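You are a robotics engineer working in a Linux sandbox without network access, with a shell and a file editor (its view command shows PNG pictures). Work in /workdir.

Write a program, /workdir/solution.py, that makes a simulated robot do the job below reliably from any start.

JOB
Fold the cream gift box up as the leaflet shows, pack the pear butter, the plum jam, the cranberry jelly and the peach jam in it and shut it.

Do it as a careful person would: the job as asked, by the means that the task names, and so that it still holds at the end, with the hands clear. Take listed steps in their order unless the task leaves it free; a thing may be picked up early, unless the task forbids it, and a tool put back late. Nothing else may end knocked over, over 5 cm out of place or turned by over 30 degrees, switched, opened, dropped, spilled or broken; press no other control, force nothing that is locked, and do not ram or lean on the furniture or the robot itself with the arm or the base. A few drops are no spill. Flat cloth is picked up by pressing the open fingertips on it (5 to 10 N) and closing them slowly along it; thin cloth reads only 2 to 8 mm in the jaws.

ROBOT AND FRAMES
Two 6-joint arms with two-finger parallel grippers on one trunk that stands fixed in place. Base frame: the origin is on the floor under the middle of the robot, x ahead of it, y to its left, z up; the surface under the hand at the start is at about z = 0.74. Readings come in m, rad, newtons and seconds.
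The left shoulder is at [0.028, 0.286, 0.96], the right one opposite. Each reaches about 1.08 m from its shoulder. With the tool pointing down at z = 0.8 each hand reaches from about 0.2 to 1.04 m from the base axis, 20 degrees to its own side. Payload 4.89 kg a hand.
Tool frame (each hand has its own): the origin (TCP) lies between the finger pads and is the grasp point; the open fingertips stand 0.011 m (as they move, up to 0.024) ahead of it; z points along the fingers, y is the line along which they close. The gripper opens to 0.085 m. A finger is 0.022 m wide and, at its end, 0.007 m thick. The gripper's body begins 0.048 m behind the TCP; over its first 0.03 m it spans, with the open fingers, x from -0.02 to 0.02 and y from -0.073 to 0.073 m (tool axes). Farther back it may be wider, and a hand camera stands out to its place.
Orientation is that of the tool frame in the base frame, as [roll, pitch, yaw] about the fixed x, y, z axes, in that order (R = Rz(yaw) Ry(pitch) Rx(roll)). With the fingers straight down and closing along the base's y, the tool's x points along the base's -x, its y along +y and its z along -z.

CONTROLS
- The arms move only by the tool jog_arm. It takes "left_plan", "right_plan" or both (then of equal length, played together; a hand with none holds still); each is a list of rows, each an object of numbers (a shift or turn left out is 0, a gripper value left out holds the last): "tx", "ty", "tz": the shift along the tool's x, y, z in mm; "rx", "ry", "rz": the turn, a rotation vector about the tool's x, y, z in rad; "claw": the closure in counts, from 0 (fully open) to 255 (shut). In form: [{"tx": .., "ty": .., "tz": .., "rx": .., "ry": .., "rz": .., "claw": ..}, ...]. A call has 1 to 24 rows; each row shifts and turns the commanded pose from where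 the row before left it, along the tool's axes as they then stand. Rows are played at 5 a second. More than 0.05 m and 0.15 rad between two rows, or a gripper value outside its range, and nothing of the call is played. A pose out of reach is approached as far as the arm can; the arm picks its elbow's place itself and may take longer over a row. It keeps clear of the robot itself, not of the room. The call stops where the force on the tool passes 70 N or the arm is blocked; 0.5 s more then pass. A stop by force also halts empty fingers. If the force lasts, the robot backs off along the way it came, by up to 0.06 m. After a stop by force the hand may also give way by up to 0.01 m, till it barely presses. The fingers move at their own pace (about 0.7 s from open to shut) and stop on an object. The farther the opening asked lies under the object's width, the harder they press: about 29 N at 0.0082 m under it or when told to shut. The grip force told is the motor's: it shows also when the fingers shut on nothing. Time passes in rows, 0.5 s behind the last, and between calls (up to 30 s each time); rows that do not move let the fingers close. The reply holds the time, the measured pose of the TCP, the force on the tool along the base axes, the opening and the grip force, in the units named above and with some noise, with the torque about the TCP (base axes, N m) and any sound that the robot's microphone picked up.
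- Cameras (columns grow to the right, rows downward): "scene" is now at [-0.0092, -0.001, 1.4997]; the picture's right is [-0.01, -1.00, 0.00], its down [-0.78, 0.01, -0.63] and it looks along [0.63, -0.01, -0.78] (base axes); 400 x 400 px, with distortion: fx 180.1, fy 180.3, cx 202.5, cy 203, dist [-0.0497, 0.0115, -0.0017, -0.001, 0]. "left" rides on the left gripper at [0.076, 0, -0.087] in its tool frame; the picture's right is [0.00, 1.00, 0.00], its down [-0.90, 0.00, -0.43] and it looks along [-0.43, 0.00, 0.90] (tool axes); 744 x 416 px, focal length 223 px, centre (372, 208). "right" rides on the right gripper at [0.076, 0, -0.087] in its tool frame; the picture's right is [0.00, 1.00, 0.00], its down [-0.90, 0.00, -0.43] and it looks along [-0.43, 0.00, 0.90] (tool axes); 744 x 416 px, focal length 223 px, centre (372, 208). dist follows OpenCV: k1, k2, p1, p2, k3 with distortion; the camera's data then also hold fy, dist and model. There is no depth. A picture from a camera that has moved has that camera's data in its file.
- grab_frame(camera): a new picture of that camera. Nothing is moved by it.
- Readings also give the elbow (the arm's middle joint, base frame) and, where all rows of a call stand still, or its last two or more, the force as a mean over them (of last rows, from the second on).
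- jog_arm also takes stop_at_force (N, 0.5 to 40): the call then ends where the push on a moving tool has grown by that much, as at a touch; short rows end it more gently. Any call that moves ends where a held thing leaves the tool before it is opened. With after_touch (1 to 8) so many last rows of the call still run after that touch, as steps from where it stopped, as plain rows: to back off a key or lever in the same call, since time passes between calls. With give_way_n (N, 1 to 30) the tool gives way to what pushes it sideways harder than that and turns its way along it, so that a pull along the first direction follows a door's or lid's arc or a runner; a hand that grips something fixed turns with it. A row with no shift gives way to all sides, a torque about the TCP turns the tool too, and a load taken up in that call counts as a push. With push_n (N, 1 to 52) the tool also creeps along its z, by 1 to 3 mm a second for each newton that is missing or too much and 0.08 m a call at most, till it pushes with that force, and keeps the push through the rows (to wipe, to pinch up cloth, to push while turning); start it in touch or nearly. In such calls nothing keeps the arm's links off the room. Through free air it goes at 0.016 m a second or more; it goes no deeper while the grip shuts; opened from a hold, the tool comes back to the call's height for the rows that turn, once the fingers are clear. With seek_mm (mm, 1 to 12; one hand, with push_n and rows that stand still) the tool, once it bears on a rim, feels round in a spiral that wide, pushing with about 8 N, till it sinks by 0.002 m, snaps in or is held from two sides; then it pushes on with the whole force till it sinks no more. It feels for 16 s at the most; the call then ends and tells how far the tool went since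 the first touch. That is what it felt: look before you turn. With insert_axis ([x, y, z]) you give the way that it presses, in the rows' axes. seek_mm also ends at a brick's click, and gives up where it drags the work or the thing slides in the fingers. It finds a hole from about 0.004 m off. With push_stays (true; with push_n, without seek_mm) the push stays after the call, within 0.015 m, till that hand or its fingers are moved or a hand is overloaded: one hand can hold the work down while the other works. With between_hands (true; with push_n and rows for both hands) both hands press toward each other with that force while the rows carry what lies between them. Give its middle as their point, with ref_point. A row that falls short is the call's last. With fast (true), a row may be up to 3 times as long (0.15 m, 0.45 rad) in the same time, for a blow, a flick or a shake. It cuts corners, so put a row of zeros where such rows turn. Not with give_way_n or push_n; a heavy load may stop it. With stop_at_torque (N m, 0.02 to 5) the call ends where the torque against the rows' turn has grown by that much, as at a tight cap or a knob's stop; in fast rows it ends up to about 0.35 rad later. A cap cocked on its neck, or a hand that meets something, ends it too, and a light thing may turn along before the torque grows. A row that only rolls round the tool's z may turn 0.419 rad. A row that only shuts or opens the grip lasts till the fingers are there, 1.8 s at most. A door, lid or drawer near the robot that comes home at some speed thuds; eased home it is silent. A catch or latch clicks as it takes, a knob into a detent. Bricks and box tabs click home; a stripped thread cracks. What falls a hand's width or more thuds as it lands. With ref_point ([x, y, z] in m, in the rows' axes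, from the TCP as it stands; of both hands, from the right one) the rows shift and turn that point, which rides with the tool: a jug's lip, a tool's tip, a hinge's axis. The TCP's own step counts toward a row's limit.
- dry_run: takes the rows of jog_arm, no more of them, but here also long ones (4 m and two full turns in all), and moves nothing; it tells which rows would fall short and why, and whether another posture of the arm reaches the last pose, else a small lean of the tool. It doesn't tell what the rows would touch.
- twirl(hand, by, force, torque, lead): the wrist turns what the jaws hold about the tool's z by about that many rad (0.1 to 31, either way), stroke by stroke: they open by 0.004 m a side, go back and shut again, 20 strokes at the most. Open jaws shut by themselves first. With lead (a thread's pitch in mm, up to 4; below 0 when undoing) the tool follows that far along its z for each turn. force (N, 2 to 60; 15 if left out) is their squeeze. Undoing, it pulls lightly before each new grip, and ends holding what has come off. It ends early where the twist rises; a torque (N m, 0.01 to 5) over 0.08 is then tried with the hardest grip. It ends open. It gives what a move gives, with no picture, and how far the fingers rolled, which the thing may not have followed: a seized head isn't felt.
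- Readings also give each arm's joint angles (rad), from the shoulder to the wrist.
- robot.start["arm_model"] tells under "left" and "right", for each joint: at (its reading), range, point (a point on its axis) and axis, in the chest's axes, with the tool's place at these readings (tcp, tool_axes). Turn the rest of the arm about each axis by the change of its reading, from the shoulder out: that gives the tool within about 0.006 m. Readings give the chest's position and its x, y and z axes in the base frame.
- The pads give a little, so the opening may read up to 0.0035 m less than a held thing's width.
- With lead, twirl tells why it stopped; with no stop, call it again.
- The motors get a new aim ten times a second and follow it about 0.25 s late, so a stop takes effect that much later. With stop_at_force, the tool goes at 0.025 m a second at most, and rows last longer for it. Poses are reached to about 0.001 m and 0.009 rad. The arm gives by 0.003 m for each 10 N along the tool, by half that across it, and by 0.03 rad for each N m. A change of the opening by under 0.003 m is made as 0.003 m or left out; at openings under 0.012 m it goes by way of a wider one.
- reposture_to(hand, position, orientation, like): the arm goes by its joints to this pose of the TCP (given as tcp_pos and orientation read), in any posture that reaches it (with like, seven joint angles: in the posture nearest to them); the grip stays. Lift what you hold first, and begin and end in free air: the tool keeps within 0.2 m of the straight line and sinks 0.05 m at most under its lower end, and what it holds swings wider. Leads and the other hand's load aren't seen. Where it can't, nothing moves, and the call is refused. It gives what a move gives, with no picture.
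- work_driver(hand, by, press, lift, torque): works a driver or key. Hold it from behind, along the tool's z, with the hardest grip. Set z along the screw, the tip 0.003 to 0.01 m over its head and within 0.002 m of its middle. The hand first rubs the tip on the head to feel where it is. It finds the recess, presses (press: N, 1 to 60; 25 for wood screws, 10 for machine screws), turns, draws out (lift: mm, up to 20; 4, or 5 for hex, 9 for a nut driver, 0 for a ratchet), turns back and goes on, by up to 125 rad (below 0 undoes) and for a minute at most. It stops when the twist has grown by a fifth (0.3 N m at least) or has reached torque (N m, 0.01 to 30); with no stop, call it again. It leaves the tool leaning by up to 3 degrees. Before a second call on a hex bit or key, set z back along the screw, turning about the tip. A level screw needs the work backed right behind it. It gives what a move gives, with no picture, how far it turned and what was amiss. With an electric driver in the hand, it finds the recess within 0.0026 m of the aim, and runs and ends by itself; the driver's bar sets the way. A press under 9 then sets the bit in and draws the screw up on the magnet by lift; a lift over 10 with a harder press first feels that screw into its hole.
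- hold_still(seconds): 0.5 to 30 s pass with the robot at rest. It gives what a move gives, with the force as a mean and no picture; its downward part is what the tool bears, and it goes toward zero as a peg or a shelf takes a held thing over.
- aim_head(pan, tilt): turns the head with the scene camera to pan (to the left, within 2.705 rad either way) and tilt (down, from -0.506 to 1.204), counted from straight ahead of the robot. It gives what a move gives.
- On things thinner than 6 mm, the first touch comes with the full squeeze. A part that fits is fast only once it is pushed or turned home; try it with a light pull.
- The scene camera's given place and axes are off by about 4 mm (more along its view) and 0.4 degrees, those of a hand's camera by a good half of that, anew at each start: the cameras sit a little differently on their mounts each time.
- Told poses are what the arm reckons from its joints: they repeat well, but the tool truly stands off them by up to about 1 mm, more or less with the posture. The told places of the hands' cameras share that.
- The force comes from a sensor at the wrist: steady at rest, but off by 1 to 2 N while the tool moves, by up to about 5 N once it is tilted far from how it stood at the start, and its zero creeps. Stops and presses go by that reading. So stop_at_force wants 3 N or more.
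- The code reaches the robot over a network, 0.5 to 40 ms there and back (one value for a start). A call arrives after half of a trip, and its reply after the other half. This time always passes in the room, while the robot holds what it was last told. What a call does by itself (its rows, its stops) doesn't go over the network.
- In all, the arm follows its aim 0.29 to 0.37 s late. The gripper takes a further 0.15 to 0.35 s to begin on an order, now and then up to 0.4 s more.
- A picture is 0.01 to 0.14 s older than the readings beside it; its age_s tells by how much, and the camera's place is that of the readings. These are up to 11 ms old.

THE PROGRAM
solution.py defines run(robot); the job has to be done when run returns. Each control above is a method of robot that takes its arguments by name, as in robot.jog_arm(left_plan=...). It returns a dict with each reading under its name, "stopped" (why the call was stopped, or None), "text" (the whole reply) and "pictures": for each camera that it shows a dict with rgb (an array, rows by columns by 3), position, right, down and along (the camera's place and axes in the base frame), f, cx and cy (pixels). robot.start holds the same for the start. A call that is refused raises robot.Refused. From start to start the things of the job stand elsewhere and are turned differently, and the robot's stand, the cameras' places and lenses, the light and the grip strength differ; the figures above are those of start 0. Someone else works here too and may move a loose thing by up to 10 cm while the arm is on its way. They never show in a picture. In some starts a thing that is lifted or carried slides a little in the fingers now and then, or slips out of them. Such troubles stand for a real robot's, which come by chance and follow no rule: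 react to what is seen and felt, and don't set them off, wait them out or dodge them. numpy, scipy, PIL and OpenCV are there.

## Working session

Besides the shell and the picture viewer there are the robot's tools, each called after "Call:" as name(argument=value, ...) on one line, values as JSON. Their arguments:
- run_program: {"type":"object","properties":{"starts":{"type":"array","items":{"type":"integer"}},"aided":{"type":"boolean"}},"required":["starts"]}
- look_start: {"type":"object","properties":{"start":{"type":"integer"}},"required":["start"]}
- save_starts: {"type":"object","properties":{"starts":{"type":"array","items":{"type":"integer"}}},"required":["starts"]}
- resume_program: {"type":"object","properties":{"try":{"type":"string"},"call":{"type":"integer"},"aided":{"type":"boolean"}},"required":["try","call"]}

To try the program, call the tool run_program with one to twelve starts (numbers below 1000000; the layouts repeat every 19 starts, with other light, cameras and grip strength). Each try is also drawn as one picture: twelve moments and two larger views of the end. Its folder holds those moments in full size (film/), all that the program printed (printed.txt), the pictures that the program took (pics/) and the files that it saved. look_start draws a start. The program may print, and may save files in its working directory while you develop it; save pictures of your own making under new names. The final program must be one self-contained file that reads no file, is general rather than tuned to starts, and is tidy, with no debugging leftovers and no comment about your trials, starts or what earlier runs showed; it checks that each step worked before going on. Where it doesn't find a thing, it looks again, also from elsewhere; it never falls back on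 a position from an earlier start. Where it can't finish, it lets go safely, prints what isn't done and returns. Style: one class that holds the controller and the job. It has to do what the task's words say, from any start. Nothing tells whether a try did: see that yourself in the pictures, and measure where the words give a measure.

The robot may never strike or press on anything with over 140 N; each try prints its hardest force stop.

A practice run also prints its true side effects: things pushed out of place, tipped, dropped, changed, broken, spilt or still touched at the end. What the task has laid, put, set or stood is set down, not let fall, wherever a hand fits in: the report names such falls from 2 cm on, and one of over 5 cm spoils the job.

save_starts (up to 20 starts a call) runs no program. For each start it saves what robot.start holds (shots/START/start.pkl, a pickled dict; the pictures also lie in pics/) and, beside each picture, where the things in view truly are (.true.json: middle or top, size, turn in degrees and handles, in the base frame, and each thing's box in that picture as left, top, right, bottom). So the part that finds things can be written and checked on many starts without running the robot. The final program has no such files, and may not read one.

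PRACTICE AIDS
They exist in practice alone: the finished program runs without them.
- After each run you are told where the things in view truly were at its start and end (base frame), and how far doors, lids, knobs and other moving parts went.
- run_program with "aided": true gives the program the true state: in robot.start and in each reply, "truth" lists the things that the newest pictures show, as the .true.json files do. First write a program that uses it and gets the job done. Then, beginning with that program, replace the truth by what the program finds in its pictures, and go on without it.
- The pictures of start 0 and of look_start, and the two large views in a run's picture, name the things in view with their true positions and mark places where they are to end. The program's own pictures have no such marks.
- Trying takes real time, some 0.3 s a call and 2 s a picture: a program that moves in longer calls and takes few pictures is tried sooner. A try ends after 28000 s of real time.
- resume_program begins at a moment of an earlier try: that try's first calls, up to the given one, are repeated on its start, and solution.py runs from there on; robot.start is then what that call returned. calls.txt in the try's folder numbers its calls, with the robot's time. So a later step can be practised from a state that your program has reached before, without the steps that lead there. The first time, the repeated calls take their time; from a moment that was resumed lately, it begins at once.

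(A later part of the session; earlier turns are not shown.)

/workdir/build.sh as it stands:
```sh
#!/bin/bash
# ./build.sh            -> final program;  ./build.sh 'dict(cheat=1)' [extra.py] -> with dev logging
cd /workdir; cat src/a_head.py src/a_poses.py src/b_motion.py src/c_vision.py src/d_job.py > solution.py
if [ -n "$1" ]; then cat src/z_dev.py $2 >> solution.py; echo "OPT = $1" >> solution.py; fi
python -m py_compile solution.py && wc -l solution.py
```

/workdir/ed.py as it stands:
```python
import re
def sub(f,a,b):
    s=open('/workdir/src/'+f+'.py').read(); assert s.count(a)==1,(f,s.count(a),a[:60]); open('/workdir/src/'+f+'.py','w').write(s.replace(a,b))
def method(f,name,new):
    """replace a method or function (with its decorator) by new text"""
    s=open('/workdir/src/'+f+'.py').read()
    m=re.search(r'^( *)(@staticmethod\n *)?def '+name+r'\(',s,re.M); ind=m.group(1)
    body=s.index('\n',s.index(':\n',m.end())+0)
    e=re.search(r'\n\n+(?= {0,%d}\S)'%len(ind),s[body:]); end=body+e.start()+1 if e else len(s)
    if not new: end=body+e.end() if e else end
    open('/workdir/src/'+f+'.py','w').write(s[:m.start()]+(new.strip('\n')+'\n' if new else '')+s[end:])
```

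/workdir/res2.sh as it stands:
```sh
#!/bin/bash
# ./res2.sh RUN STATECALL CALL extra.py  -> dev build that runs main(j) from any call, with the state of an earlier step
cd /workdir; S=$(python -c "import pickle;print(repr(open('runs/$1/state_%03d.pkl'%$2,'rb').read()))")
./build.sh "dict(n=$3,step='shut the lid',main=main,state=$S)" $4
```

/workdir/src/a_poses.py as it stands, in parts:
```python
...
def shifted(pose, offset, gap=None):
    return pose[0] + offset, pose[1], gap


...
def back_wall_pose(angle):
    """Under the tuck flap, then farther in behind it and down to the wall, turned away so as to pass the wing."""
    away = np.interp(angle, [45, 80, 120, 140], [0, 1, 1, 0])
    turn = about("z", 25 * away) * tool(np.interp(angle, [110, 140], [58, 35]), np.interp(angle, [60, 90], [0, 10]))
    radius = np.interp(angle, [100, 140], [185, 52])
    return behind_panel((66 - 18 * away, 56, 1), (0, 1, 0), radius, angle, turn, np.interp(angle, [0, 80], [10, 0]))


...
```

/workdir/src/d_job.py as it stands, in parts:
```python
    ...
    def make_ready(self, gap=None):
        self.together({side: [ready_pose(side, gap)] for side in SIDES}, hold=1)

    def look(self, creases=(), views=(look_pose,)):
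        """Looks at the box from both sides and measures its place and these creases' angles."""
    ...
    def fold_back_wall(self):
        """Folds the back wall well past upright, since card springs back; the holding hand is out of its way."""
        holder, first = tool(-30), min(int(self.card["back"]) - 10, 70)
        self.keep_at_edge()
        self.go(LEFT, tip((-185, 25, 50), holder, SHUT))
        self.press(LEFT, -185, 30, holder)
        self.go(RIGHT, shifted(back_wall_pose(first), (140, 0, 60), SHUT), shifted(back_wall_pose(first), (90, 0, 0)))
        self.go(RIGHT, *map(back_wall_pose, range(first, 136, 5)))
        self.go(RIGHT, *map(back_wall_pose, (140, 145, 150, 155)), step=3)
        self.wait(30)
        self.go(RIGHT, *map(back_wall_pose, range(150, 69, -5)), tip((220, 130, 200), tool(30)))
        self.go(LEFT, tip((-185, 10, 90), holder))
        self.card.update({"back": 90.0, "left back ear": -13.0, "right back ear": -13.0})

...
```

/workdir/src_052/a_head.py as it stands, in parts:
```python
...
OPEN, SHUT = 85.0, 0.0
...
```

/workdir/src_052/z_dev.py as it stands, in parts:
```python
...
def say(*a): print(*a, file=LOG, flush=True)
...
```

Call:
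resume_program(try="052_start309", call=105, aided=true)

```text
start 309: the program ran to its end; ended at 187 s after 41 calls; force stops 0; side effects: gift mailer lid is still touched; gift mailer left inner is still touched; picture: runs/060_start309/film.png
truly, at the start (base frame, m): cream gift box middle [0.657, 0.034, 0.741], turned -78.0 degrees; pear butter middle [0.562, 0.263, 0.758], turned 137.0 degrees; cream gift box inside top [0.661, 0.035, 0.742], turned -78.0 degrees; plum jam middle [0.617, 0.338, 0.758], turned 9.0 degrees; cranberry jelly middle [0.667, -0.317, 0.758], turned -90.0 degrees; peach jam middle [0.842, -0.255, 0.758], turned -174.0 degrees; cream gift box right inner wall middle [0.698, -0.154, 0.741], turned to 0.0 degrees (shut 90.0, open 0.0); cream gift box right wall top middle [0.691, -0.122, 0.741], turned to 0.0 degrees (shut 90.0, open 0.0); cream gift box right front ear middle [0.599, -0.1, 0.741], turned to -0.0 degrees (shut 90.0, open 0.0); cream gift box right outer wall middle [0.684, -0.09, 0.741], turned to -0.0 degrees (shut 90.0, open 0.0); cream gift box right back ear middle [0.766, -0.063, 0.741], turned to 0.0 degrees (shut 90.0, open 0.0); cream gift box left front ear middle [0.548, 0.131, 0.741], turned to -0.0 degrees (shut 90.0, open 0.0); cream gift box left inner wall middle [0.615, 0.223, 0.741], turned to 0.0 degrees (shut 90.0, open 0.0); cream gift box left wall top middle [0.622, 0.191, 0.741], turned to 0.0 degrees (shut 90.0, open 0.0); cream gift box left outer wall middle [0.63, 0.158, 0.741], turned to -0.0 degrees (shut 90.0, open 0.0); cream gift box front wall middle [0.572, 0.016, 0.741], turned to 0.0 degrees (shut 90.0, open 0.0)
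truly, at the end (base frame, m): cream gift box middle [0.529, 0.004, 0.741], turned -88.0 degrees; pear butter middle [0.713, 0.306, 0.758], turned 137.0 degrees; cream gift box inside top [0.533, 0.005, 0.742], turned -88.0 degrees; plum jam middle [0.617, 0.338, 0.758], turned 9.0 degrees; cranberry jelly middle [0.667, -0.317, 0.758], turned -90.0 degrees; peach jam middle [0.859, -0.31, 0.758], turned -179.0 degrees; cream gift box left inner wall middle [0.523, 0.197, 0.741], turned to 1.1 degrees (shut 90.0, open 0.0); cream gift box right lid wing middle [0.505, -0.107, 0.825], turned to 0.0 degrees (shut 90.0, open 0.0); cream gift box left wall top middle [0.524, 0.165, 0.741], turned to -1.0 degrees (shut 90.0, open 0.0); cream gift box right back ear middle [0.569, -0.113, 0.762], turned to 0.0 degrees (shut 90.0, open 0.0); cream gift box left back ear middle [0.562, 0.124, 0.763], turned to -1.4 degrees (shut 90.0, open 0.0); cream gift box left outer wall middle [0.525, 0.131, 0.741], turned to -0.0 degrees (shut 90.0, open 0.0); cream gift box right outer wall middle [0.533, -0.123, 0.741], turned to 0.0 degrees (shut 90.0, open 0.0); cream gift box lid middle [0.503, 0.004, 0.824], turned to 3.7 degrees (shut 90.0, open 0.0); cream gift box back wall middle [0.564, 0.005, 0.764], turned to 133.1 degrees (shut 90.0, open 0.0); cream gift box right wall top middle [0.534, -0.156, 0.741], turned to 0.7 degrees (shut 90.0, open 0.0)
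truly, parts that move: cream gift box right inner wall turns from 90 (shut) to 0 (open) degrees: 0 at the start, 0 to 0 on the way, 0 at the end; cream gift box right wall top turns from 90 (shut) to 0 (open) degrees: 0 at the start, 0 to 0.7 on the way, 0.7 at the end; cream gift box right front ear turns from 90 (shut) to 0 (open) degrees: -0 at the start, -0 to -0 on the way, -0 at the end; cream gift box right outer wall turns from 90 (shut) to 0 (open) degrees: -0 at the start, -0 to -0 on the way, 0 at the end; cream gift box right back ear turns from 90 (shut) to 0 (open) degrees: 0 at the start, 0 to 0 on the way, 0 at the end; cream gift box left front ear turns from 90 (shut) to 0 (open) degrees: -0 at the start, -0 to -0 on the way, 0 at the end; cream gift box left inner wall turns from 90 (shut) to 0 (open) degrees: 0 at the start, 0 to 1.7 on the way, 1.1 at the end; cream gift box left wall top turns from 90 (shut) to 0 (open) degrees: 0 at the start, -1 to 1.4 on the way, -1 at the end
```

```bash
cd /workdir; grep -v " at " runs/060_start309/dev.txt | cut -c1-150
```

```text
[108] 167s start | B=29 | box [-3.7 -3. ] 3.4
[109] 168s     r[ 64.1 228.1  72.1] F[ 0.1 -0.8 -2.2] g0.0 e2.0/7 |  | box [-3.7 -3. ] 3.4
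[112] 169s     r[ 64.8 221.6  86.9] F[ 0.5 -0.5 -2.9] g0.0 e1.2/6 | B=33 | box [-3.7 -3. ] 3.4
[113] 170s     r[ 64.6 212.5 101.5] F[ 0.8 -0.7 -2.2] g0.0 e1.5/6 | B=38 | box [-3.7 -3. ] 3.4
[114] 170s     r[ 64.  202.4 115.3] F[ 0.6 -0.7 -2.5] g0.0 e2.1/6 | B=42 | box [-3.7 -3. ] 3.4 tilt 1
[117] 171s     r[ 61.8 191.7 128.4] F[-0.6 -1.1 -3. ] g0.0 e1.7/4 | B=46 L=2 low=2 | box [-3.7 -3. ] 3.4 tilt 2
[118] 172s     r[ 60.  179.  140.6] F[-0.2 -0.  -2.7] g0.0 e1.1/4 | B=50 | box [-4.7 -3. ] 3.4 tilt 3
[119] 174s     r[ 57.4 166.1 150.9] F[ 0.4 -1.4 -3.2] g0.0 e1.0/7 | B=54 | box [-4.7 -3. ] 3.4 tilt 4
[122] 175s     r[ 54.  151.  161.7] F[ 0.8 -1.3 -2.6] g0.0 e1.8/6 | B=59 L=4 | box [-4.7 -3. ] 3.4 tilt 4
[123] 176s     r[ 51.5 135.  170.3] F[ 1.1 -0.5 -3.4] g0.0 e1.8/9 | B=65 | box [-4.7 -3. ] 3.4 tilt 5
[124] 177s     r[ 49.9 118.3 176.8] F[ 1.3 -0.4 -3.6] g0.0 e1.1/10 | B=70 | box [-4.7 -3. ] 3.4 tilt 5
[127] 178s     r[ 46.9 100.9 181.3] F[ 1.7  0.5 -3.4] g0.0 e1.2/9 | B=75 L=6 liw=2 | box [-4.7 -3. ] 3.4 tilt 5
[128] 178s     r[ 46.3  84.6 185. ] F[ 1.1 -0.3 -3.2] g0.0 e1.8/5 | B=80 | box [-4.7 -3. ] 3.4 tilt 5
[129] 179s     r[ 46.6  67.7 186.6] F[ 0.6 -0.7 -4.1] g0.0 e1.4/8 | B=86 | box [-4.7 -3. ] 3.4 tilt 5
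[132] 180s     r[ 47.5  50.8 186.7] F[ 2.1 -1.1 -4. ] g0.0 e0.7/7 | B=91 | box [-4.7 -3. ] 3.4 tilt 5
[133] 181s     r[ 47.1  34.6 185.8] F[ 1.7  0.5 -3.3] g0.0 e1.1/7 | B=96 lbe=-2 | box [-4.7 -3. ] 3.4 tilt 4
[134] 182s     r[ 46.3  22.9 167. ] F[ 0.9 -0.5 -2.8] g0.0 e1.7/8 | B=100 low=0 | box [-3.7 -3. ] 3.4
[137] 183s     r[ 47.1  14.1 148.6] F[ 0.4 -1.5 -2.6] g0.0 e1.5/8 | B=106 | box [-3.7 -3. ] 3.4
[138] 184s     r[ 47.3   8.9 128.6] F[ 1.4 -0.7 -3.7] g0.0 e1.2/8 | B=111 | box [-3.7 -3. ] 3.4
[139] 185s     r[ 46.7   5.6 109. ] F[ 0.8 -0.4 -3.7] g0.0 e1.4/7 | B=116 | box [-3.7 -3. ] 3.4
[142] 186s     r[50.9  5.8 91.2] F[ 0.5  0.2 -2.9] g0.0 e1.8/6 | B=122 | box [-3.7 -3. ] 3.4
[143] 186s     r[56.   9.9 73.6] F[ 0.1 -1.  -2.1] g0.0 e1.5/12 | B=128 | box [-3.7 -3. ] 3.4
[144] 187s     r[59.7 15.1 57.7] F[ 0.6 -0.4 -1.6] g0.0 e2.1/9 | B=133 L=4 | box [-3.7 -3. ] 3.4
```

```bash
cd /workdir; python - <<'E'
import sys; sys.path.insert(0,'.')
from ed import *
sub('d_job','shifted(back_wall_pose(first), (140, 0, 60), SHUT), shifted(back_wall_pose(first), (90, 0, 0)))','shifted(back_wall_pose(first), (130, 0, 60), SHUT), shifted(back_wall_pose(first), (55, 0, 8)))')
E
./build.sh 'dict()'; cat stat.sh
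```

```text
1427 solution.py
#!/bin/bash
# one line per try of a run number
cd /workdir/runs; for r in $1_*; do f=$r/dev.txt; echo "$r resync $(grep -c RESYNC $f) stops $(grep -c STOP $f) trouble $(grep -c TROUBLE $f) clicks $(grep -c 'heard: click' $f) other $(grep heard $f | grep -vc click) look $(grep LOOK $f | awk '{print $4}' | sort | head -1) fail $(grep -c 'check failed' $r/printed.txt) $(grep INBOX $f | grep -o 'TILT[0-9]*\|uv \[[^]]*\]' | tr -d 'uv.' | tr -s ' ' | tr -d '\n') $(grep LOOK $f | tail -1 | grep -o 'L=.*B=')"; done
```

Call:
run_program(starts=[310,311,312,313,314,315], aided=true)

```text
start 310: the program ran to its end; ended at 889 s after 390 calls; force stops 0; side effects: none; picture: runs/061_start310/film.png
truly, at the start (base frame, m): cream gift box middle [0.748, 0.066, 0.741], turned -151.0 degrees; pear butter middle [0.855, 0.331, 0.758], turned 129.0 degrees; cream gift box inside top [0.75, 0.063, 0.742], turned -151.0 degrees; plum jam middle [0.587, 0.333, 0.758], turned 100.0 degrees; cranberry jelly middle [0.71, -0.33, 0.758], turned 113.0 degrees; peach jam middle [0.608, -0.28, 0.758], turned -167.0 degrees; cream gift box right front ear middle [0.603, 0.083, 0.741], turned to -0.0 degrees (shut 90.0, open 0.0); cream gift box right inner wall middle [0.579, -0.028, 0.741], turned to 0.0 degrees (shut 90.0, open 0.0); cream gift box right wall top middle [0.608, -0.012, 0.741], turned to 0.0 degrees (shut 90.0, open 0.0); cream gift box right back ear middle [0.687, -0.066, 0.741], turned to 0.0 degrees (shut 90.0, open 0.0); cream gift box front wall middle [0.706, 0.142, 0.741], turned to 0.0 degrees (shut 90.0, open 0.0); cream gift box right outer wall middle [0.637, 0.004, 0.741], turned to -0.0 degrees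 (shut 90.0, open 0.0); cream gift box right lid wing middle [0.736, -0.14, 0.741], turned to 0.0 degrees (shut 90.0, open 0.0); cream gift box left front ear middle [0.81, 0.198, 0.741], turned to -0.0 degrees (shut 90.0, open 0.0); cream gift box back wall middle [0.791, -0.01, 0.741], turned to -0.0 degrees (shut 90.0, open 0.0); cream gift box lid middle [0.832, -0.085, 0.741], turned to -0.0 degrees (shut 90.0, open 0.0)
truly, at the end (base frame, m): cream gift box left wall top middle [0.701, 0.098, 0.803], turned to 88.4 degrees (shut 90.0, open 0.0); cream gift box right wall top middle [0.701, -0.09, 0.803], turned to 88.2 degrees (shut 90.0, open 0.0); cream gift box left outer wall middle [0.701, 0.1, 0.772], turned to 89.6 degrees (shut 90.0, open 0.0); cream gift box right outer wall middle [0.701, -0.092, 0.772], turned to 89.6 degrees (shut 90.0, open 0.0); cream gift box right lid wing middle [0.701, -0.084, 0.778], turned to 88.3 degrees (shut 90.0, open 0.0); cream gift box right inner wall middle [0.701, -0.087, 0.773], turned to 91.8 degrees (shut 90.0, open 0.0); cream gift box left inner wall middle [0.701, 0.095, 0.773], turned to 91.0 degrees (shut 90.0, open 0.0); cream gift box lid middle [0.701, 0.004, 0.801], turned to 90.9 degrees (shut 90.0, open 0.0); cream gift box front wall middle [0.645, 0.004, 0.772], turned to 89.2 degrees (shut 90.0, open 0.0)
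truly, parts that move: cream gift box right front ear turns from 90 (shut) to 0 (open) degrees: -0 at the start, -24.6 to 149.8 on the way, 89.5 at the end; cream gift box right inner wall turns from 90 (shut) to 0 (open) degrees: 0 at the start, 0 to 104.6 on the way, 91.8 at the end; cream gift box right wall top turns from 90 (shut) to 0 (open) degrees: 0 at the start, 0 to 103.9 on the way, 88.2 at the end; cream gift box right back ear turns from 90 (shut) to 0 (open) degrees: 0 at the start, -24.8 to 152.7 on the way, 89.5 at the end; cream gift box front wall turns from 90 (shut) to 0 (open) degrees: 0 at the start, 0 to 147.9 on the way, 89.2 at the end; cream gift box right outer wall turns from 90 (shut) to 0 (open) degrees: -0 at the start, -0.1 to 90.4 on the way, 89.6 at the end; cream gift box right lid wing turns from 90 (shut) to 0 (open) degrees: 0 at the start, 0 to 93.7 on the way, 88.3 at the end; cream gift box left front ear turns from 90 (shut) to 0 (open) degrees: -0 at the start, -24.6 to 147.5 on the way, 89.5 at the end
The box is folded, packed and shut.

start 311: the program ran to its end; ended at 909 s after 421 calls; force stops 0; side effects: none; picture: runs/061_start311/film.png
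truly, at the start (base frame, m): cream gift box middle [0.75, -0.059, 0.741], turned -131.0 degrees; pear butter middle [0.634, 0.313, 0.758], turned 108.0 degrees; cream gift box inside top [0.753, -0.061, 0.742], turned -131.0 degrees; plum jam middle [0.649, 0.141, 0.758], turned 36.0 degrees; cranberry jelly middle [0.685, -0.349, 0.758], turned 160.0 degrees; peach jam middle [0.66, -0.424, 0.758], turned 171.0 degrees; cream gift box left front ear middle [0.762, 0.087, 0.741], turned to -0.0 degrees (shut 90.0, open 0.0); cream gift box right inner wall middle [0.624, -0.205, 0.741], turned to 0.0 degrees (shut 90.0, open 0.0); cream gift box front wall middle [0.684, -0.002, 0.741], turned to 0.0 degrees (shut 90.0, open 0.0); cream gift box right wall top middle [0.645, -0.18, 0.741], turned to 0.0 degrees (shut 90.0, open 0.0); cream gift box right outer wall middle [0.667, -0.155, 0.741], turned to -0.0 degrees (shut 90.0, open 0.0); cream gift box right back ear middle [0.738, -0.204, 0.741], turned to 0.0 degrees (shut 90.0, open 0.0); cream gift box left outer wall middle [0.832, 0.038, 0.741], turned to -0.0 degrees (shut 90.0, open 0.0); cream gift box left wall top middle [0.854, 0.063, 0.741], turned to 0.0 degrees (shut 90.0, open 0.0); cream gift box left inner wall middle [0.875, 0.088, 0.741], turned to 0.0 degrees (shut 90.0, open 0.0); cream gift box right lid wing middle [0.81, -0.256, 0.741], turned to 0.0 degrees (shut 90.0, open 0.0)
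truly, at the end (base frame, m): cream gift box right wall top middle [0.701, -0.089, 0.803], turned to 89.0 degrees (shut 90.0, open 0.0); cream gift box left wall top middle [0.699, 0.099, 0.803], turned to 87.4 degrees (shut 90.0, open 0.0); cream gift box right outer wall middle [0.702, -0.091, 0.772], turned to 89.6 degrees (shut 90.0, open 0.0); cream gift box left outer wall middle [0.699, 0.101, 0.772], turned to 89.6 degrees (shut 90.0, open 0.0); cream gift box right lid wing middle [0.701, -0.083, 0.778], turned to 88.3 degrees (shut 90.0, open 0.0); cream gift box right inner wall middle [0.701, -0.086, 0.773], turned to 91.0 degrees (shut 90.0, open 0.0); cream gift box left inner wall middle [0.699, 0.096, 0.773], turned to 92.0 degrees (shut 90.0, open 0.0); cream gift box lid middle [0.7, 0.005, 0.801], turned to 90.9 degrees (shut 90.0, open 0.0); cream gift box front wall middle [0.644, 0.004, 0.772], turned to 89.2 degrees (shut 90.0, open 0.0); cream gift box tuck flap middle [0.646, 0.004, 0.771], turned to 88.7 degrees (shut 90.0, open 0.0); cream gift box back wall middle [0.755, 0.006, 0.772], turned to 91.2 degrees (shut 90.0, open 0.0)
truly, parts that move: cream gift box left front ear turns from 90 (shut) to 0 (open) degrees: -0 at the start, -27.5 to 151.5 on the way, 89.5 at the end; cream gift box right inner wall turns from 90 (shut) to 0 (open) degrees: 0 at the start, 0 to 104.7 on the way, 91 at the end; cream gift box front wall turns from 90 (shut) to 0 (open) degrees: 0 at the start, 0 to 148.8 on the way, 89.2 at the end; cream gift box right wall top turns from 90 (shut) to 0 (open) degrees: 0 at the start, 0 to 103.5 on the way, 89 at the end; cream gift box right outer wall turns from 90 (shut) to 0 (open) degrees: -0 at the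 start, -0.1 to 90.5 on the way, 89.6 at the end; cream gift box right back ear turns from 90 (shut) to 0 (open) degrees: 0 at the start, -27.6 to 150 on the way, 89.5 at the end; cream gift box left outer wall turns from 90 (shut) to 0 (open) degrees: -0 at the start, -0.1 to 90.4 on the way, 89.6 at the end; cream gift box left wall top turns from 90 (shut) to 0 (open) degrees: 0 at the start, -0.8 to 103.7 on the way, 87.4 at the end
The box is folded, packed and shut.

start 312: the program ran to its end; ended at 920 s after 409 calls; force stops 0; side effects: none; picture: runs/061_start312/film.png
truly, at the start (base frame, m): cream gift box middle [0.755, -0.079, 0.741], turned -127.0 degrees; pear butter middle [0.69, 0.292, 0.758], turned 21.0 degrees; cream gift box inside top [0.758, -0.082, 0.742], turned -127.0 degrees; plum jam middle [0.712, 0.36, 0.758], turned 68.0 degrees; cranberry jelly middle [0.842, -0.231, 0.76], turned -46.0 degrees; peach jam middle [0.83, -0.449, 0.758], turned 55.0 degrees; cream gift box right inner wall middle [0.639, -0.234, 0.741], turned to -0.0 degrees (shut 90.0, open 0.0); cream gift box right wall top middle [0.659, -0.208, 0.741], turned to -0.0 degrees (shut 90.0, open 0.0); cream gift box right back ear middle [0.752, -0.225, 0.741], turned to 0.0 degrees (shut 90.0, open 0.0); cream gift box right outer wall middle [0.679, -0.181, 0.741], turned to 0.0 degrees (shut 90.0, open 0.0); cream gift box right lid wing middle [0.828, -0.272, 0.741], turned to 0.0 degrees (shut 90.0, open 0.0); cream gift box right front ear middle [0.616, -0.123, 0.741], turned to 0.0 degrees (shut 90.0, open 0.0); cream gift box back wall middle [0.825, -0.132, 0.741], turned to -0.0 degrees (shut 90.0, open 0.0); cream gift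 box lid middle [0.893, -0.183, 0.741], turned to 0.0 degrees (shut 90.0, open 0.0); cream gift box front wall middle [0.686, -0.027, 0.741], turned to 0.0 degrees (shut 90.0, open 0.0); cream gift box left front ear middle [0.758, 0.066, 0.741], turned to -0.0 degrees (shut 90.0, open 0.0)
truly, at the end (base frame, m): cream gift box right wall top middle [0.707, -0.093, 0.803], turned to 88.2 degrees (shut 90.0, open 0.0); cream gift box left wall top middle [0.705, 0.095, 0.803], turned to 88.8 degrees (shut 90.0, open 0.0); cream gift box right outer wall middle [0.707, -0.095, 0.772], turned to 89.6 degrees (shut 90.0, open 0.0); cream gift box left outer wall middle [0.704, 0.097, 0.772], turned to 89.6 degrees (shut 90.0, open 0.0); cream gift box right lid wing middle [0.707, -0.087, 0.778], turned to 88.4 degrees (shut 90.0, open 0.0); cream gift box right inner wall middle [0.707, -0.09, 0.773], turned to 91.8 degrees (shut 90.0, open 0.0); cream gift box left inner wall middle [0.705, 0.092, 0.773], turned to 90.6 degrees (shut 90.0, open 0.0); cream gift box lid middle [0.706, 0.001, 0.801], turned to 90.9 degrees (shut 90.0, open 0.0); cream gift box front wall middle [0.649, 0.0, 0.772], turned to 89.2 degrees (shut 90.0, open 0.0); cream gift box tuck flap middle [0.651, 0.0, 0.771], turned to 88.7 degrees (shut 90.0, open 0.0); cream gift box back wall middle [0.761, 0.002, 0.772], turned to 91.2 degrees (shut 90.0, open 0.0)
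truly, parts that move: cream gift box right inner wall turns from 90 (shut) to 0 (open) degrees: -0 at the start, -0 to 92.6 on the way, 91.8 at the end; cream gift box right wall top turns from 90 (shut) to 0 (open) degrees: -0 at the start, -0 to 103.3 on the way, 88.2 at the end; cream gift box right back ear turns from 90 (shut) to 0 (open) degrees: 0 at the start, -27.6 to 150 on the way, 89.5 at the end; cream gift box right outer wall turns from 90 (shut) to 0 (open) degrees: 0 at the start, -0.1 to 90.4 on the way, 89.6 at the end; cream gift box right lid wing turns from 90 (shut) to 0 (open) degrees: 0 at the start, -0.1 to 93.7 on the way, 88.4 at the end; cream gift box right front ear turns from 90 (shut) to 0 (open) degrees: 0 at the start, -24.2 to 153.3 on the way, 89.5 at the end; cream gift box back wall turns from 90 (shut) to 0 (open) degrees: -0 at the start, -0.8 to 151.9 on the way, 91.2 at the end; cream gift box lid turns from 90 (shut) to 0 (open) degrees: 0 at the start, -30.5 to 90.9 on the way, 90.9 at the end
The box is folded, packed and shut.

start 313: the program ran to its end; ended at 924 s after 424 calls; force stops 0; side effects: none; picture: runs/061_start313/film.png
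truly, at the start (base frame, m): cream gift box middle [0.714, -0.012, 0.741], turned -93.0 degrees; pear butter middle [0.807, 0.287, 0.758], turned -96.0 degrees; cream gift box inside top [0.718, -0.012, 0.742], turned -93.0 degrees; plum jam middle [0.698, 0.325, 0.758], turned 41.0 degrees; cranberry jelly middle [0.938, -0.223, 0.758], turned 79.0 degrees; peach jam middle [0.758, -0.276, 0.758], turned 95.0 degrees; cream gift box right inner wall middle [0.702, -0.205, 0.741], turned to 0.0 degrees (shut 90.0, open 0.0); cream gift box left front ear middle [0.636, 0.111, 0.741], turned to -0.0 degrees (shut 90.0, open 0.0); cream gift box right wall top middle [0.704, -0.172, 0.741], turned to 0.0 degrees (shut 90.0, open 0.0); cream gift box left inner wall middle [0.726, 0.181, 0.741], turned to 0.0 degrees (shut 90.0, open 0.0); cream gift box left wall top middle [0.724, 0.148, 0.741], turned to 0.0 degrees (shut 90.0, open 0.0); cream gift box right outer wall middle [0.706, -0.139, 0.741], turned to -0.0 degrees (shut 90.0, open 0.0); cream gift box left outer wall middle [0.722, 0.115, 0.741], turned to -0.0 degrees (shut 90.0, open 0.0); cream gift box right back ear middle [0.792, -0.135, 0.741], turned to 0.0 degrees (shut 90.0, open 0.0); cream gift box right front ear middle [0.622, -0.125, 0.741], turned to -0.0 degrees (shut 90.0, open 0.0); cream gift box right lid wing middle [0.881, -0.133, 0.741], turned to 0.0 degrees (shut 90.0, open 0.0)
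truly, at the end (base frame, m): cream gift box left wall top middle [0.7, 0.094, 0.803], turned to 87.4 degrees (shut 90.0, open 0.0); cream gift box right wall top middle [0.699, -0.093, 0.803], turned to 89.3 degrees (shut 90.0, open 0.0); cream gift box left outer wall middle [0.7, 0.097, 0.772], turned to 89.6 degrees (shut 90.0, open 0.0); cream gift box right outer wall middle [0.699, -0.095, 0.772], turned to 89.6 degrees (shut 90.0, open 0.0); cream gift box right lid wing middle [0.699, -0.087, 0.778], turned to 88.4 degrees (shut 90.0, open 0.0); cream gift box left inner wall middle [0.7, 0.092, 0.773], turned to 92.0 degrees (shut 90.0, open 0.0); cream gift box right inner wall middle [0.699, -0.091, 0.773], turned to 90.7 degrees (shut 90.0, open 0.0); cream gift box lid middle [0.699, 0.001, 0.801], turned to 90.9 degrees (shut 90.0, open 0.0); cream gift box front wall middle [0.643, 0.001, 0.772], turned to 89.2 degrees (shut 90.0, open 0.0); cream gift box tuck flap middle [0.645, 0.001, 0.771], turned to 88.7 degrees (shut 90.0, open 0.0); cream gift box back wall middle [0.755, 0.0, 0.772], turned to 91.2 degrees (shut 90.0, open 0.0)
truly, parts that move: cream gift box right inner wall turns from 90 (shut) to 0 (open) degrees: 0 at the start, 0 to 93.4 on the way, 90.7 at the end; cream gift box left front ear turns from 90 (shut) to 0 (open) degrees: -0 at the start, -27.7 to 152.8 on the way, 89.5 at the end; cream gift box right wall top turns from 90 (shut) to 0 (open) degrees: 0 at the start, 0 to 103.5 on the way, 89.3 at the end; cream gift box left inner wall turns from 90 (shut) to 0 (open) degrees: 0 at the start, 0 to 93.8 on the way, 92 at the end; cream gift box left wall top turns from 90 (shut) to 0 (open) degrees: 0 at the start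, -0.8 to 103.7 on the way, 87.4 at the end; cream gift box right outer wall turns from 90 (shut) to 0 (open) degrees: -0 at the start, -0.1 to 90.4 on the way, 89.6 at the end; cream gift box left outer wall turns from 90 (shut) to 0 (open) degrees: -0 at the start, -0.1 to 90.4 on the way, 89.6 at the end; cream gift box right back ear turns from 90 (shut) to 0 (open) degrees: 0 at the start, -27.6 to 151 on the way, 89.5 at the end
The box is folded, packed and shut.

start 314: the program ran to its end; ended at 970 s after 439 calls; force stops 0; side effects: none; picture: runs/061_start314/film.png
truly, at the start (base frame, m): cream gift box middle [0.745, 0.062, 0.741], turned -28.0 degrees; pear butter middle [0.665, 0.287, 0.758], turned -72.0 degrees; cream gift box inside top [0.747, 0.065, 0.742], turned -28.0 degrees; plum jam middle [0.78, 0.411, 0.758], turned -122.0 degrees; cranberry jelly middle [0.706, -0.196, 0.758], turned -115.0 degrees; peach jam middle [0.832, -0.261, 0.758], turned 88.0 degrees; cream gift box left inner wall middle [0.575, 0.153, 0.741], turned to -0.0 degrees (shut 90.0, open 0.0); cream gift box left back ear middle [0.681, 0.193, 0.741], turned to 0.0 degrees (shut 90.0, open 0.0); cream gift box left lid wing middle [0.73, 0.268, 0.741], turned to 0.0 degrees (shut 90.0, open 0.0); cream gift box left wall top middle [0.604, 0.137, 0.741], turned to -0.0 degrees (shut 90.0, open 0.0); cream gift box left outer wall middle [0.633, 0.122, 0.741], turned to -0.0 degrees (shut 90.0, open 0.0); cream gift box front wall middle [0.704, -0.015, 0.741], turned to 0.0 degrees (shut 90.0, open 0.0); cream gift box right front ear middle [0.809, -0.069, 0.741], turned to -0.0 degrees (shut 90.0, open 0.0); cream gift box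 left front ear middle [0.601, 0.042, 0.741], turned to -0.0 degrees (shut 90.0, open 0.0); cream gift box back wall middle [0.786, 0.139, 0.741], turned to -0.0 degrees (shut 90.0, open 0.0); cream gift box lid middle [0.827, 0.214, 0.741], turned to -0.0 degrees (shut 90.0, open 0.0)
truly, at the end (base frame, m): cream gift box left wall top middle [0.701, 0.097, 0.803], turned to 89.1 degrees (shut 90.0, open 0.0); cream gift box right wall top middle [0.704, -0.091, 0.803], turned to 90.9 degrees (shut 90.0, open 0.0); cream gift box left outer wall middle [0.701, 0.099, 0.772], turned to 89.6 degrees (shut 90.0, open 0.0); cream gift box right outer wall middle [0.704, -0.093, 0.772], turned to 89.6 degrees (shut 90.0, open 0.0); cream gift box right lid wing middle [0.703, -0.085, 0.778], turned to 88.4 degrees (shut 90.0, open 0.0); cream gift box left inner wall middle [0.701, 0.094, 0.773], turned to 90.2 degrees (shut 90.0, open 0.0); cream gift box right inner wall middle [0.704, -0.088, 0.772], turned to 89.1 degrees (shut 90.0, open 0.0); cream gift box lid middle [0.702, 0.003, 0.801], turned to 90.9 degrees (shut 90.0, open 0.0); cream gift box front wall middle [0.646, 0.002, 0.772], turned to 89.2 degrees (shut 90.0, open 0.0); cream gift box tuck flap middle [0.648, 0.002, 0.771], turned to 88.7 degrees (shut 90.0, open 0.0); cream gift box back wall middle [0.758, 0.004, 0.772], turned to 91.2 degrees (shut 90.0, open 0.0)
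truly, parts that move: cream gift box left inner wall turns from 90 (shut) to 0 (open) degrees: -0 at the start, -0 to 100.9 on the way, 90.2 at the end; cream gift box left back ear turns from 90 (shut) to 0 (open) degrees: 0 at the start, -27.6 to 154.1 on the way, 89.5 at the end; cream gift box left lid wing turns from 90 (shut) to 0 (open) degrees: 0 at the start, -0.4 to 93.5 on the way, 89 at the end; cream gift box left wall top turns from 90 (shut) to 0 (open) degrees: -0 at the start, -0.9 to 103.9 on the way, 89.1 at the end; cream gift box left outer wall turns from 90 (shut) to 0 (open) degrees: -0 at the start, -0.1 to 90.4 on the way, 89.6 at the end; cream gift box front wall turns from 90 (shut) to 0 (open) degrees: 0 at the start, 0 to 150.4 on the way, 89.2 at the end; cream gift box right front ear turns from 90 (shut) to 0 (open) degrees: -0 at the start, -29.8 to 151.3 on the way, 89.5 at the end; cream gift box left front ear turns from 90 (shut) to 0 (open) degrees: -0 at the start, -29.8 to 153.3 on the way, 89.5 at the end
The box is folded, packed and shut.

start 315: the program ran to its end; ended at 945 s after 430 calls; force stops 0; side effects: none; picture: runs/061_start315/film.png
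truly, at the start (base frame, m): cream gift box middle [0.707, 0.052, 0.741], turned -134.0 degrees; pear butter middle [0.67, 0.37, 0.758], turned -11.0 degrees; cream gift box inside top [0.71, 0.05, 0.742], turned -134.0 degrees; plum jam middle [0.663, 0.292, 0.758], turned 0.0 degrees; cranberry jelly middle [0.657, -0.422, 0.758], turned -65.0 degrees; peach jam middle [0.699, -0.253, 0.758], turned 84.0 degrees; cream gift box left front ear middle [0.726, 0.197, 0.741], turned to -0.0 degrees (shut 90.0, open 0.0); cream gift box right inner wall middle [0.574, -0.088, 0.741], turned to 0.0 degrees (shut 90.0, open 0.0); cream gift box left inner wall middle [0.84, 0.192, 0.741], turned to 0.0 degrees (shut 90.0, open 0.0); cream gift box left wall top middle [0.817, 0.168, 0.741], turned to 0.0 degrees (shut 90.0, open 0.0); cream gift box left outer wall middle [0.794, 0.144, 0.741], turned to -0.0 degrees (shut 90.0, open 0.0); cream gift box right wall top middle [0.596, -0.064, 0.741], turned to 0.0 degrees (shut 90.0, open 0.0); cream gift box front wall middle [0.644, 0.112, 0.741], turned to 0.0 degrees (shut 90.0, open 0.0); cream gift box right back ear middle [0.687, -0.092, 0.741], turned to 0.0 degrees (shut 90.0, open 0.0); cream gift box right lid wing middle [0.756, -0.148, 0.741], turned to 0.0 degrees (shut 90.0, open 0.0); cream gift box right outer wall middle [0.619, -0.04, 0.741], turned to -0.0 degrees (shut 90.0, open 0.0)
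truly, at the end (base frame, m): cream gift box left wall top middle [0.7, 0.098, 0.803], turned to 88.7 degrees (shut 90.0, open 0.0); cream gift box right wall top middle [0.701, -0.089, 0.803], turned to 89.4 degrees (shut 90.0, open 0.0); cream gift box right outer wall middle [0.701, -0.091, 0.772], turned to 89.6 degrees (shut 90.0, open 0.0); cream gift box left outer wall middle [0.7, 0.101, 0.772], turned to 89.6 degrees (shut 90.0, open 0.0); cream gift box right lid wing middle [0.7, -0.084, 0.778], turned to 88.3 degrees (shut 90.0, open 0.0); cream gift box right inner wall middle [0.701, -0.087, 0.773], turned to 90.7 degrees (shut 90.0, open 0.0); cream gift box left inner wall middle [0.7, 0.096, 0.773], turned to 90.6 degrees (shut 90.0, open 0.0); cream gift box lid middle [0.7, 0.005, 0.801], turned to 91.0 degrees (shut 90.0, open 0.0); cream gift box front wall middle [0.644, 0.004, 0.772], turned to 89.2 degrees (shut 90.0, open 0.0); cream gift box tuck flap middle [0.646, 0.004, 0.771], turned to 88.6 degrees (shut 90.0, open 0.0); cream gift box back wall middle [0.755, 0.005, 0.772], turned to 91.2 degrees (shut 90.0, open 0.0)
truly, parts that move: cream gift box left front ear turns from 90 (shut) to 0 (open) degrees: -0 at the start, -27.1 to 152.2 on the way, 89.5 at the end; cream gift box right inner wall turns from 90 (shut) to 0 (open) degrees: 0 at the start, 0 to 105.7 on the way, 90.7 at the end; cream gift box left inner wall turns from 90 (shut) to 0 (open) degrees: 0 at the start, 0 to 107.2 on the way, 90.6 at the end; cream gift box left wall top turns from 90 (shut) to 0 (open) degrees: 0 at the start, -0.8 to 103.5 on the way, 88.7 at the end; cream gift box left outer wall turns from 90 (shut) to 0 (open) degrees: -0 at the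 start, -0.1 to 90.4 on the way, 89.6 at the end; cream gift box right wall top turns from 90 (shut) to 0 (open) degrees: 0 at the start, 0 to 103.5 on the way, 89.4 at the end; cream gift box front wall turns from 90 (shut) to 0 (open) degrees: 0 at the start, -0.1 to 148.7 on the way, 89.2 at the end; cream gift box right back ear turns from 90 (shut) to 0 (open) degrees: 0 at the start, -27.6 to 149.5 on the way, 89.5 at the end
The box is folded, packed and shut.
```

```bash
cd /workdir; ./stat.sh 061; for r in runs/061_*; do echo $r; grep -E "STEP.*(raise_back|fold_back)" $r/dev.txt | cut -c1-120; grep LOOK $r/dev.txt | grep -E "B=(2|3|4)[0-9]|B=[89][0-9]\([0-9]*\) F=0" | cut -c1-110; done; grep -h STOP runs/061_*/dev.txt | cut -c1-120 | head
```

```text
061_start310 resync 13 stops 2 trouble 0 clicks 2 other 0 look 0.91 fail 0  [-30 28] [-32 -18] [28 26] [ 30 -18] 
061_start311 resync 10 stops 7 trouble 0 clicks 2 other 0 look 0.93 fail 0  [-32 30] [-32 -20] [28 26] [ 30 -20] 
061_start312 resync 17 stops 2 trouble 0 clicks 2 other 0 look 0.90 fail 0  [-32 26] [-32 -22] [30 24] [ 30 -22] 
061_start313 resync 14 stops 5 trouble 0 clicks 2 other 0 look 0.88 fail 0  [-30 28] [-30 -18] [28 26] [ 28 -20] 
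061_start314 resync 9 stops 4 trouble 0 clicks 2 other 0 look 0.89 fail 0  [-32 28] [-30 -16] [30 26] [ 30 -22] 
061_start315 resync 9 stops 6 trouble 0 clicks 2 other 0 look 0.91 fail 0  [-30 28] [-30 -16] [28 28] [ 28 -20] 
runs/061_start310
[58] 106s STEP from 41: raise_back_wall  -> None |  | box [-1.6 -1.4] 0.6
[77] 177s STEP from 63: fold_back_wall  -> None |  | box [-0.2 -2.2] -0.4
[62] 113s LOOK 0.98 at 532 2 -90.6 moved 1.9 B=39(38) F=0(0) |  | box [-0.2 -0.2] -0.4
[81] 183s LOOK 0.93 at 531 2 -91.0 moved 1.3 B=92(90) F=0(0) |  | box [-0.3 -0.8] -0.0
runs/061_start311
[77] 130s STEP from 61: raise_back_wall  -> None |  | box [-2.6 -0.5] 0.7
[94] 196s STEP from 82: fold_back_wall  -> None |  | box [-0.1 -0.9] -0.4
[81] 136s LOOK 0.97 at 579 3 -90.6 moved 2.9 B=39(38) F=0(0) |  | box [-0.1  1.1] -0.4
[98] 202s LOOK 0.93 at 577 3 -90.8 moved 1.7 B=93(92) F=0(0) |  | box [-0.3  0.7] -0.2
runs/061_start312
[76] 130s STEP from 60: raise_back_wall  -> None |  | box [-0.9 -0.3] 0.6
[95] 201s STEP from 81: fold_back_wall  -> None |  | box [-0.1 -0.8] -0.3
[80] 136s LOOK 0.97 at 580 2 -90.7 moved 2.3 B=39(37) F=0(0) |  | box [0.9 1.2] -0.3
[99] 207s LOOK 0.92 at 578 2 -90.9 moved 1.6 B=93(92) F=0(0) |  | box [-0.2  0.8] -0.1
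runs/061_start313
[87] 143s STEP from 70: raise_back_wall  -> None |  | box [-1.8  0.4] 1.4
[106] 212s STEP from 92: fold_back_wall  -> None |  | box [-1.1 -0.5] -0.5
[91] 149s LOOK 0.97 at 530 3 -90.5 moved 2.0 B=38(38) F=0(0) |  | box [-0.1  1.5] 0.5
[110] 217s LOOK 0.91 at 528 3 -90.7 moved 1.1 B=93(92) F=0(0) |  | box [-1.1  0.5] -0.3
runs/061_start314
[101] 175s STEP from 84: raise_back_wall  -> None |  | box [-1.6 -0.3] 1.0
[120] 245s STEP from 106: fold_back_wall  -> None |  | box [-0.9 -0.2] 0.3
[105] 181s LOOK 0.97 at 580 2 -90.3 moved 2.0 B=39(38) F=0(0) |  | box [0.1 0.8] 0.3
[124] 251s LOOK 0.93 at 579 2 -90.4 moved 0.8 B=93(92) F=0(0) |  | box [-0.7  0.6] 0.4
runs/061_start315
[88] 150s STEP from 71: raise_back_wall  -> None |  | box [-1.2  0.2] 1.2
[106] 219s STEP from 93: fold_back_wall  -> None |  | box [-0.5 -0.9] -0.8
[92] 156s LOOK 0.96 at 531 2 -90.2 moved 1.9 B=39(38) F=0(-0) |  | box [0.5 1.1] 0.2
[110] 226s LOOK 0.93 at 529 2 -90.5 moved 1.6 B=93(92) F=0(-0) |  | box [-0.9  0.7] -0.5
  [165] STOP stopped in row 4 (right hand): the held thing left the tool; the commanded pose 
  [232] STOP stopped in row 4 (left hand): the held thing left the tool; the commanded pose i
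  [183] STOP stopped in row 5 (right hand): the held thing left the tool; the commanded pose 
  [187] STOP stopped in row 4 (right hand): the held thing left the tool; the commanded pose 
  [192] STOP stopped in row 2 (right hand): the held thing left the tool; the commanded pose 
  [255] STOP stopped in row 4 (left hand): the held thing left the tool; the commanded pose i
  [258] STOP stopped in row 5 (left hand): the held thing left the tool; the commanded pose i
  [261] STOP stopped in row 4 (left hand): the held thing left the tool; the commanded pose i
  [266] STOP stopped in row 2 (left hand): the held thing left the tool; the commanded pose i
  [186] STOP stopped in row 5 (right hand): the held thing left the tool; the commanded pose 
```

View /workdir/runs/052_start304/film.png

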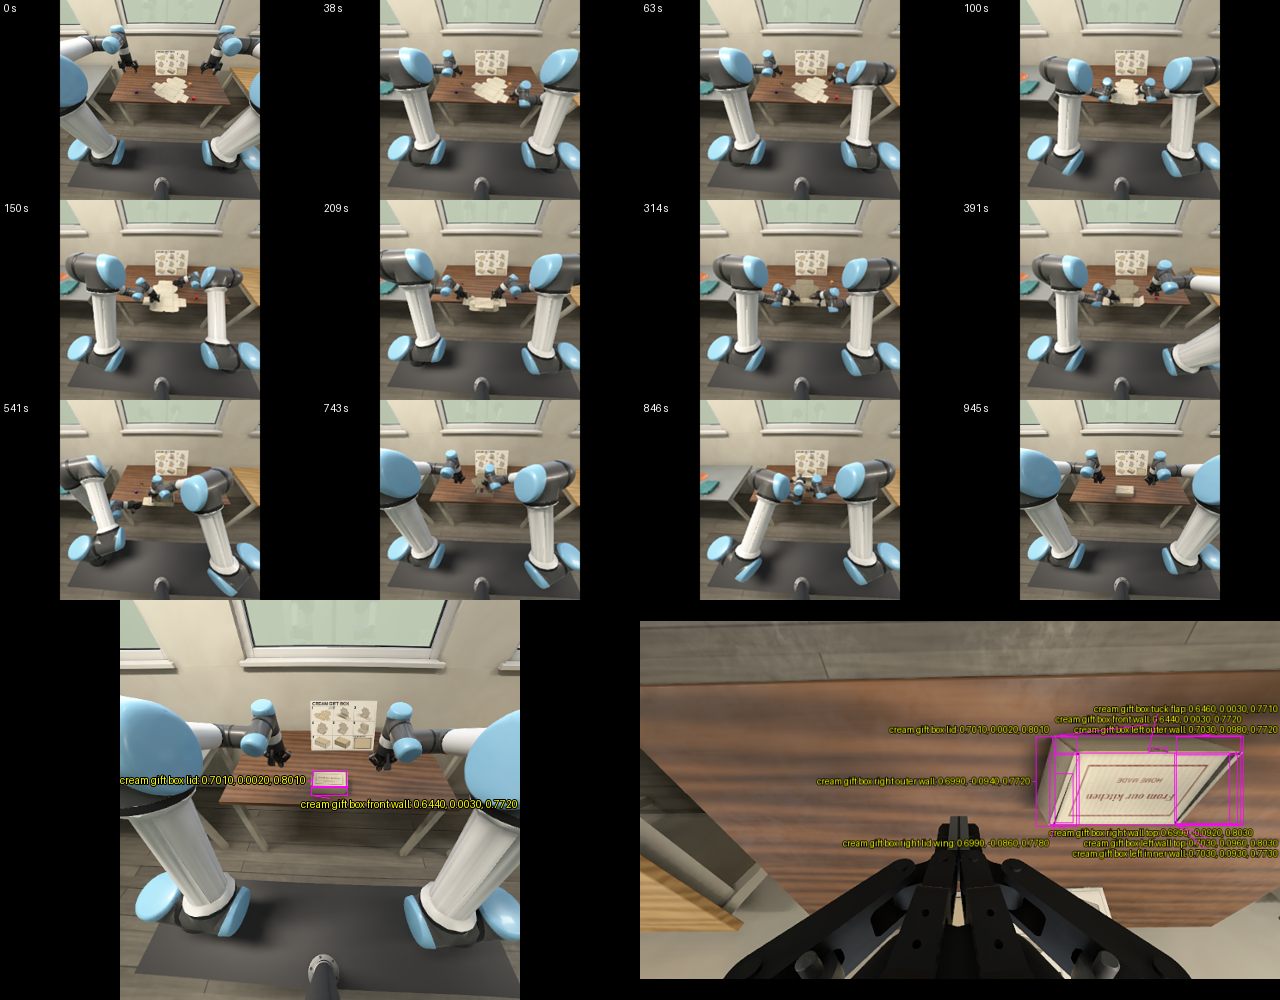

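```bash
cd /workdir; grep -h STOP runs/0[3-6]*/dev.txt | sed 's/.*STOP //; s/row [0-9]*/row N/; s/[0-9.]* N/x N/' | cut -c1-70 | sort | uniq -c | sort -rn | head; grep "STEP from" runs/061_start310/dev.txt | grep -v folded | cut -c1-70 | head -20
cat > exp2/lost.py <<'E'
def main(j):
    good = dict(j.card)
    for dx, dy, dyaw in ((0, 90, 0), (60, -60, 15), (-30, 70, -20), (90, 0, 8)):
        j.card = dict(good, x=good['x'] + dx, y=good['y'] + dy, yaw=good['yaw'] + dyaw)
        try: j.look()
        except RuntimeError as e: say('FAIL', e); j.card = dict(good); j.make_ready()
E
```

```text
     74 stopped in rowx N (right hand): the held thing left the tool; the comm
     42 stopped in rowx N (left hand): the held thing left the tool; the comma
     19 stopped in rowx N (right hand): the force on the tool passed its limit
[0] 0s STEP from 0: clear_work_place  -> None |  | box [748.  66.] -15
[6] 5s STEP from 0: work_place_is_clear  -> True |  | box [1.2 0.1] -0
[22] 41s STEP from 6: drag_to_edge  -> None |  | box [-5.2  6.9] -3.5
[25] 45s STEP from 22: blank_is_at_edge  -> False |  | box [ 0.4 -0.2]
[38] 69s STEP from 25: drag_to_edge  -> None |  | box [-0.1  3. ] -0.5
[41] 72s STEP from 38: blank_is_at_edge  -> True |  | box [ 0.4 -0.4] 
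[58] 106s STEP from 41: raise_back_wall  -> None |  | box [-1.6 -1.4] 
[77] 177s STEP from 63: fold_back_wall  -> None |  | box [-0.2 -2.2] -
[95] 242s STEP from 82: fold_front_wall  -> None |  | box [-2.3  0.1] 
[116] 290s STEP from 100: fold_ears (1,) -> None |  | box [ 0.3 -1.3] 
[133] 331s STEP from 121: crease_wall_top (1,) -> None |  | box [ 0.2 
[177] 425s STEP from 138: lock_side (1,) -> None |  | box [-0.6 -1.6] 
[182] 435s STEP from 177: side_is_locked (1,) -> True |  | box [-0.9 -
[194] 469s STEP from 182: fold_ears (-1,) -> None |  | box [ 0.1 -3.2]
[211] 508s STEP from 199: crease_wall_top (-1,) -> None |  | box [-0.2
[245] 575s STEP from 216: lock_side (-1,) -> None |  | box [-1.  -2.3]
[250] 585s STEP from 245: side_is_locked (-1,) -> True |  | box [-0.7 
[255] 598s STEP from 250: slide_onto_table  -> None |  | box [-0.7 -3.
[260] 607s STEP from 255: box_is_on_table  -> True |  | box [-0.4 -3. 
[276] 635s STEP from 260: put_jar_in ('pear butter',) -> None |  | box
```

```bash
cd /workdir; ./res2.sh 061_start310 138 138 exp2/lost.py
```

```text
1433 solution.py
```

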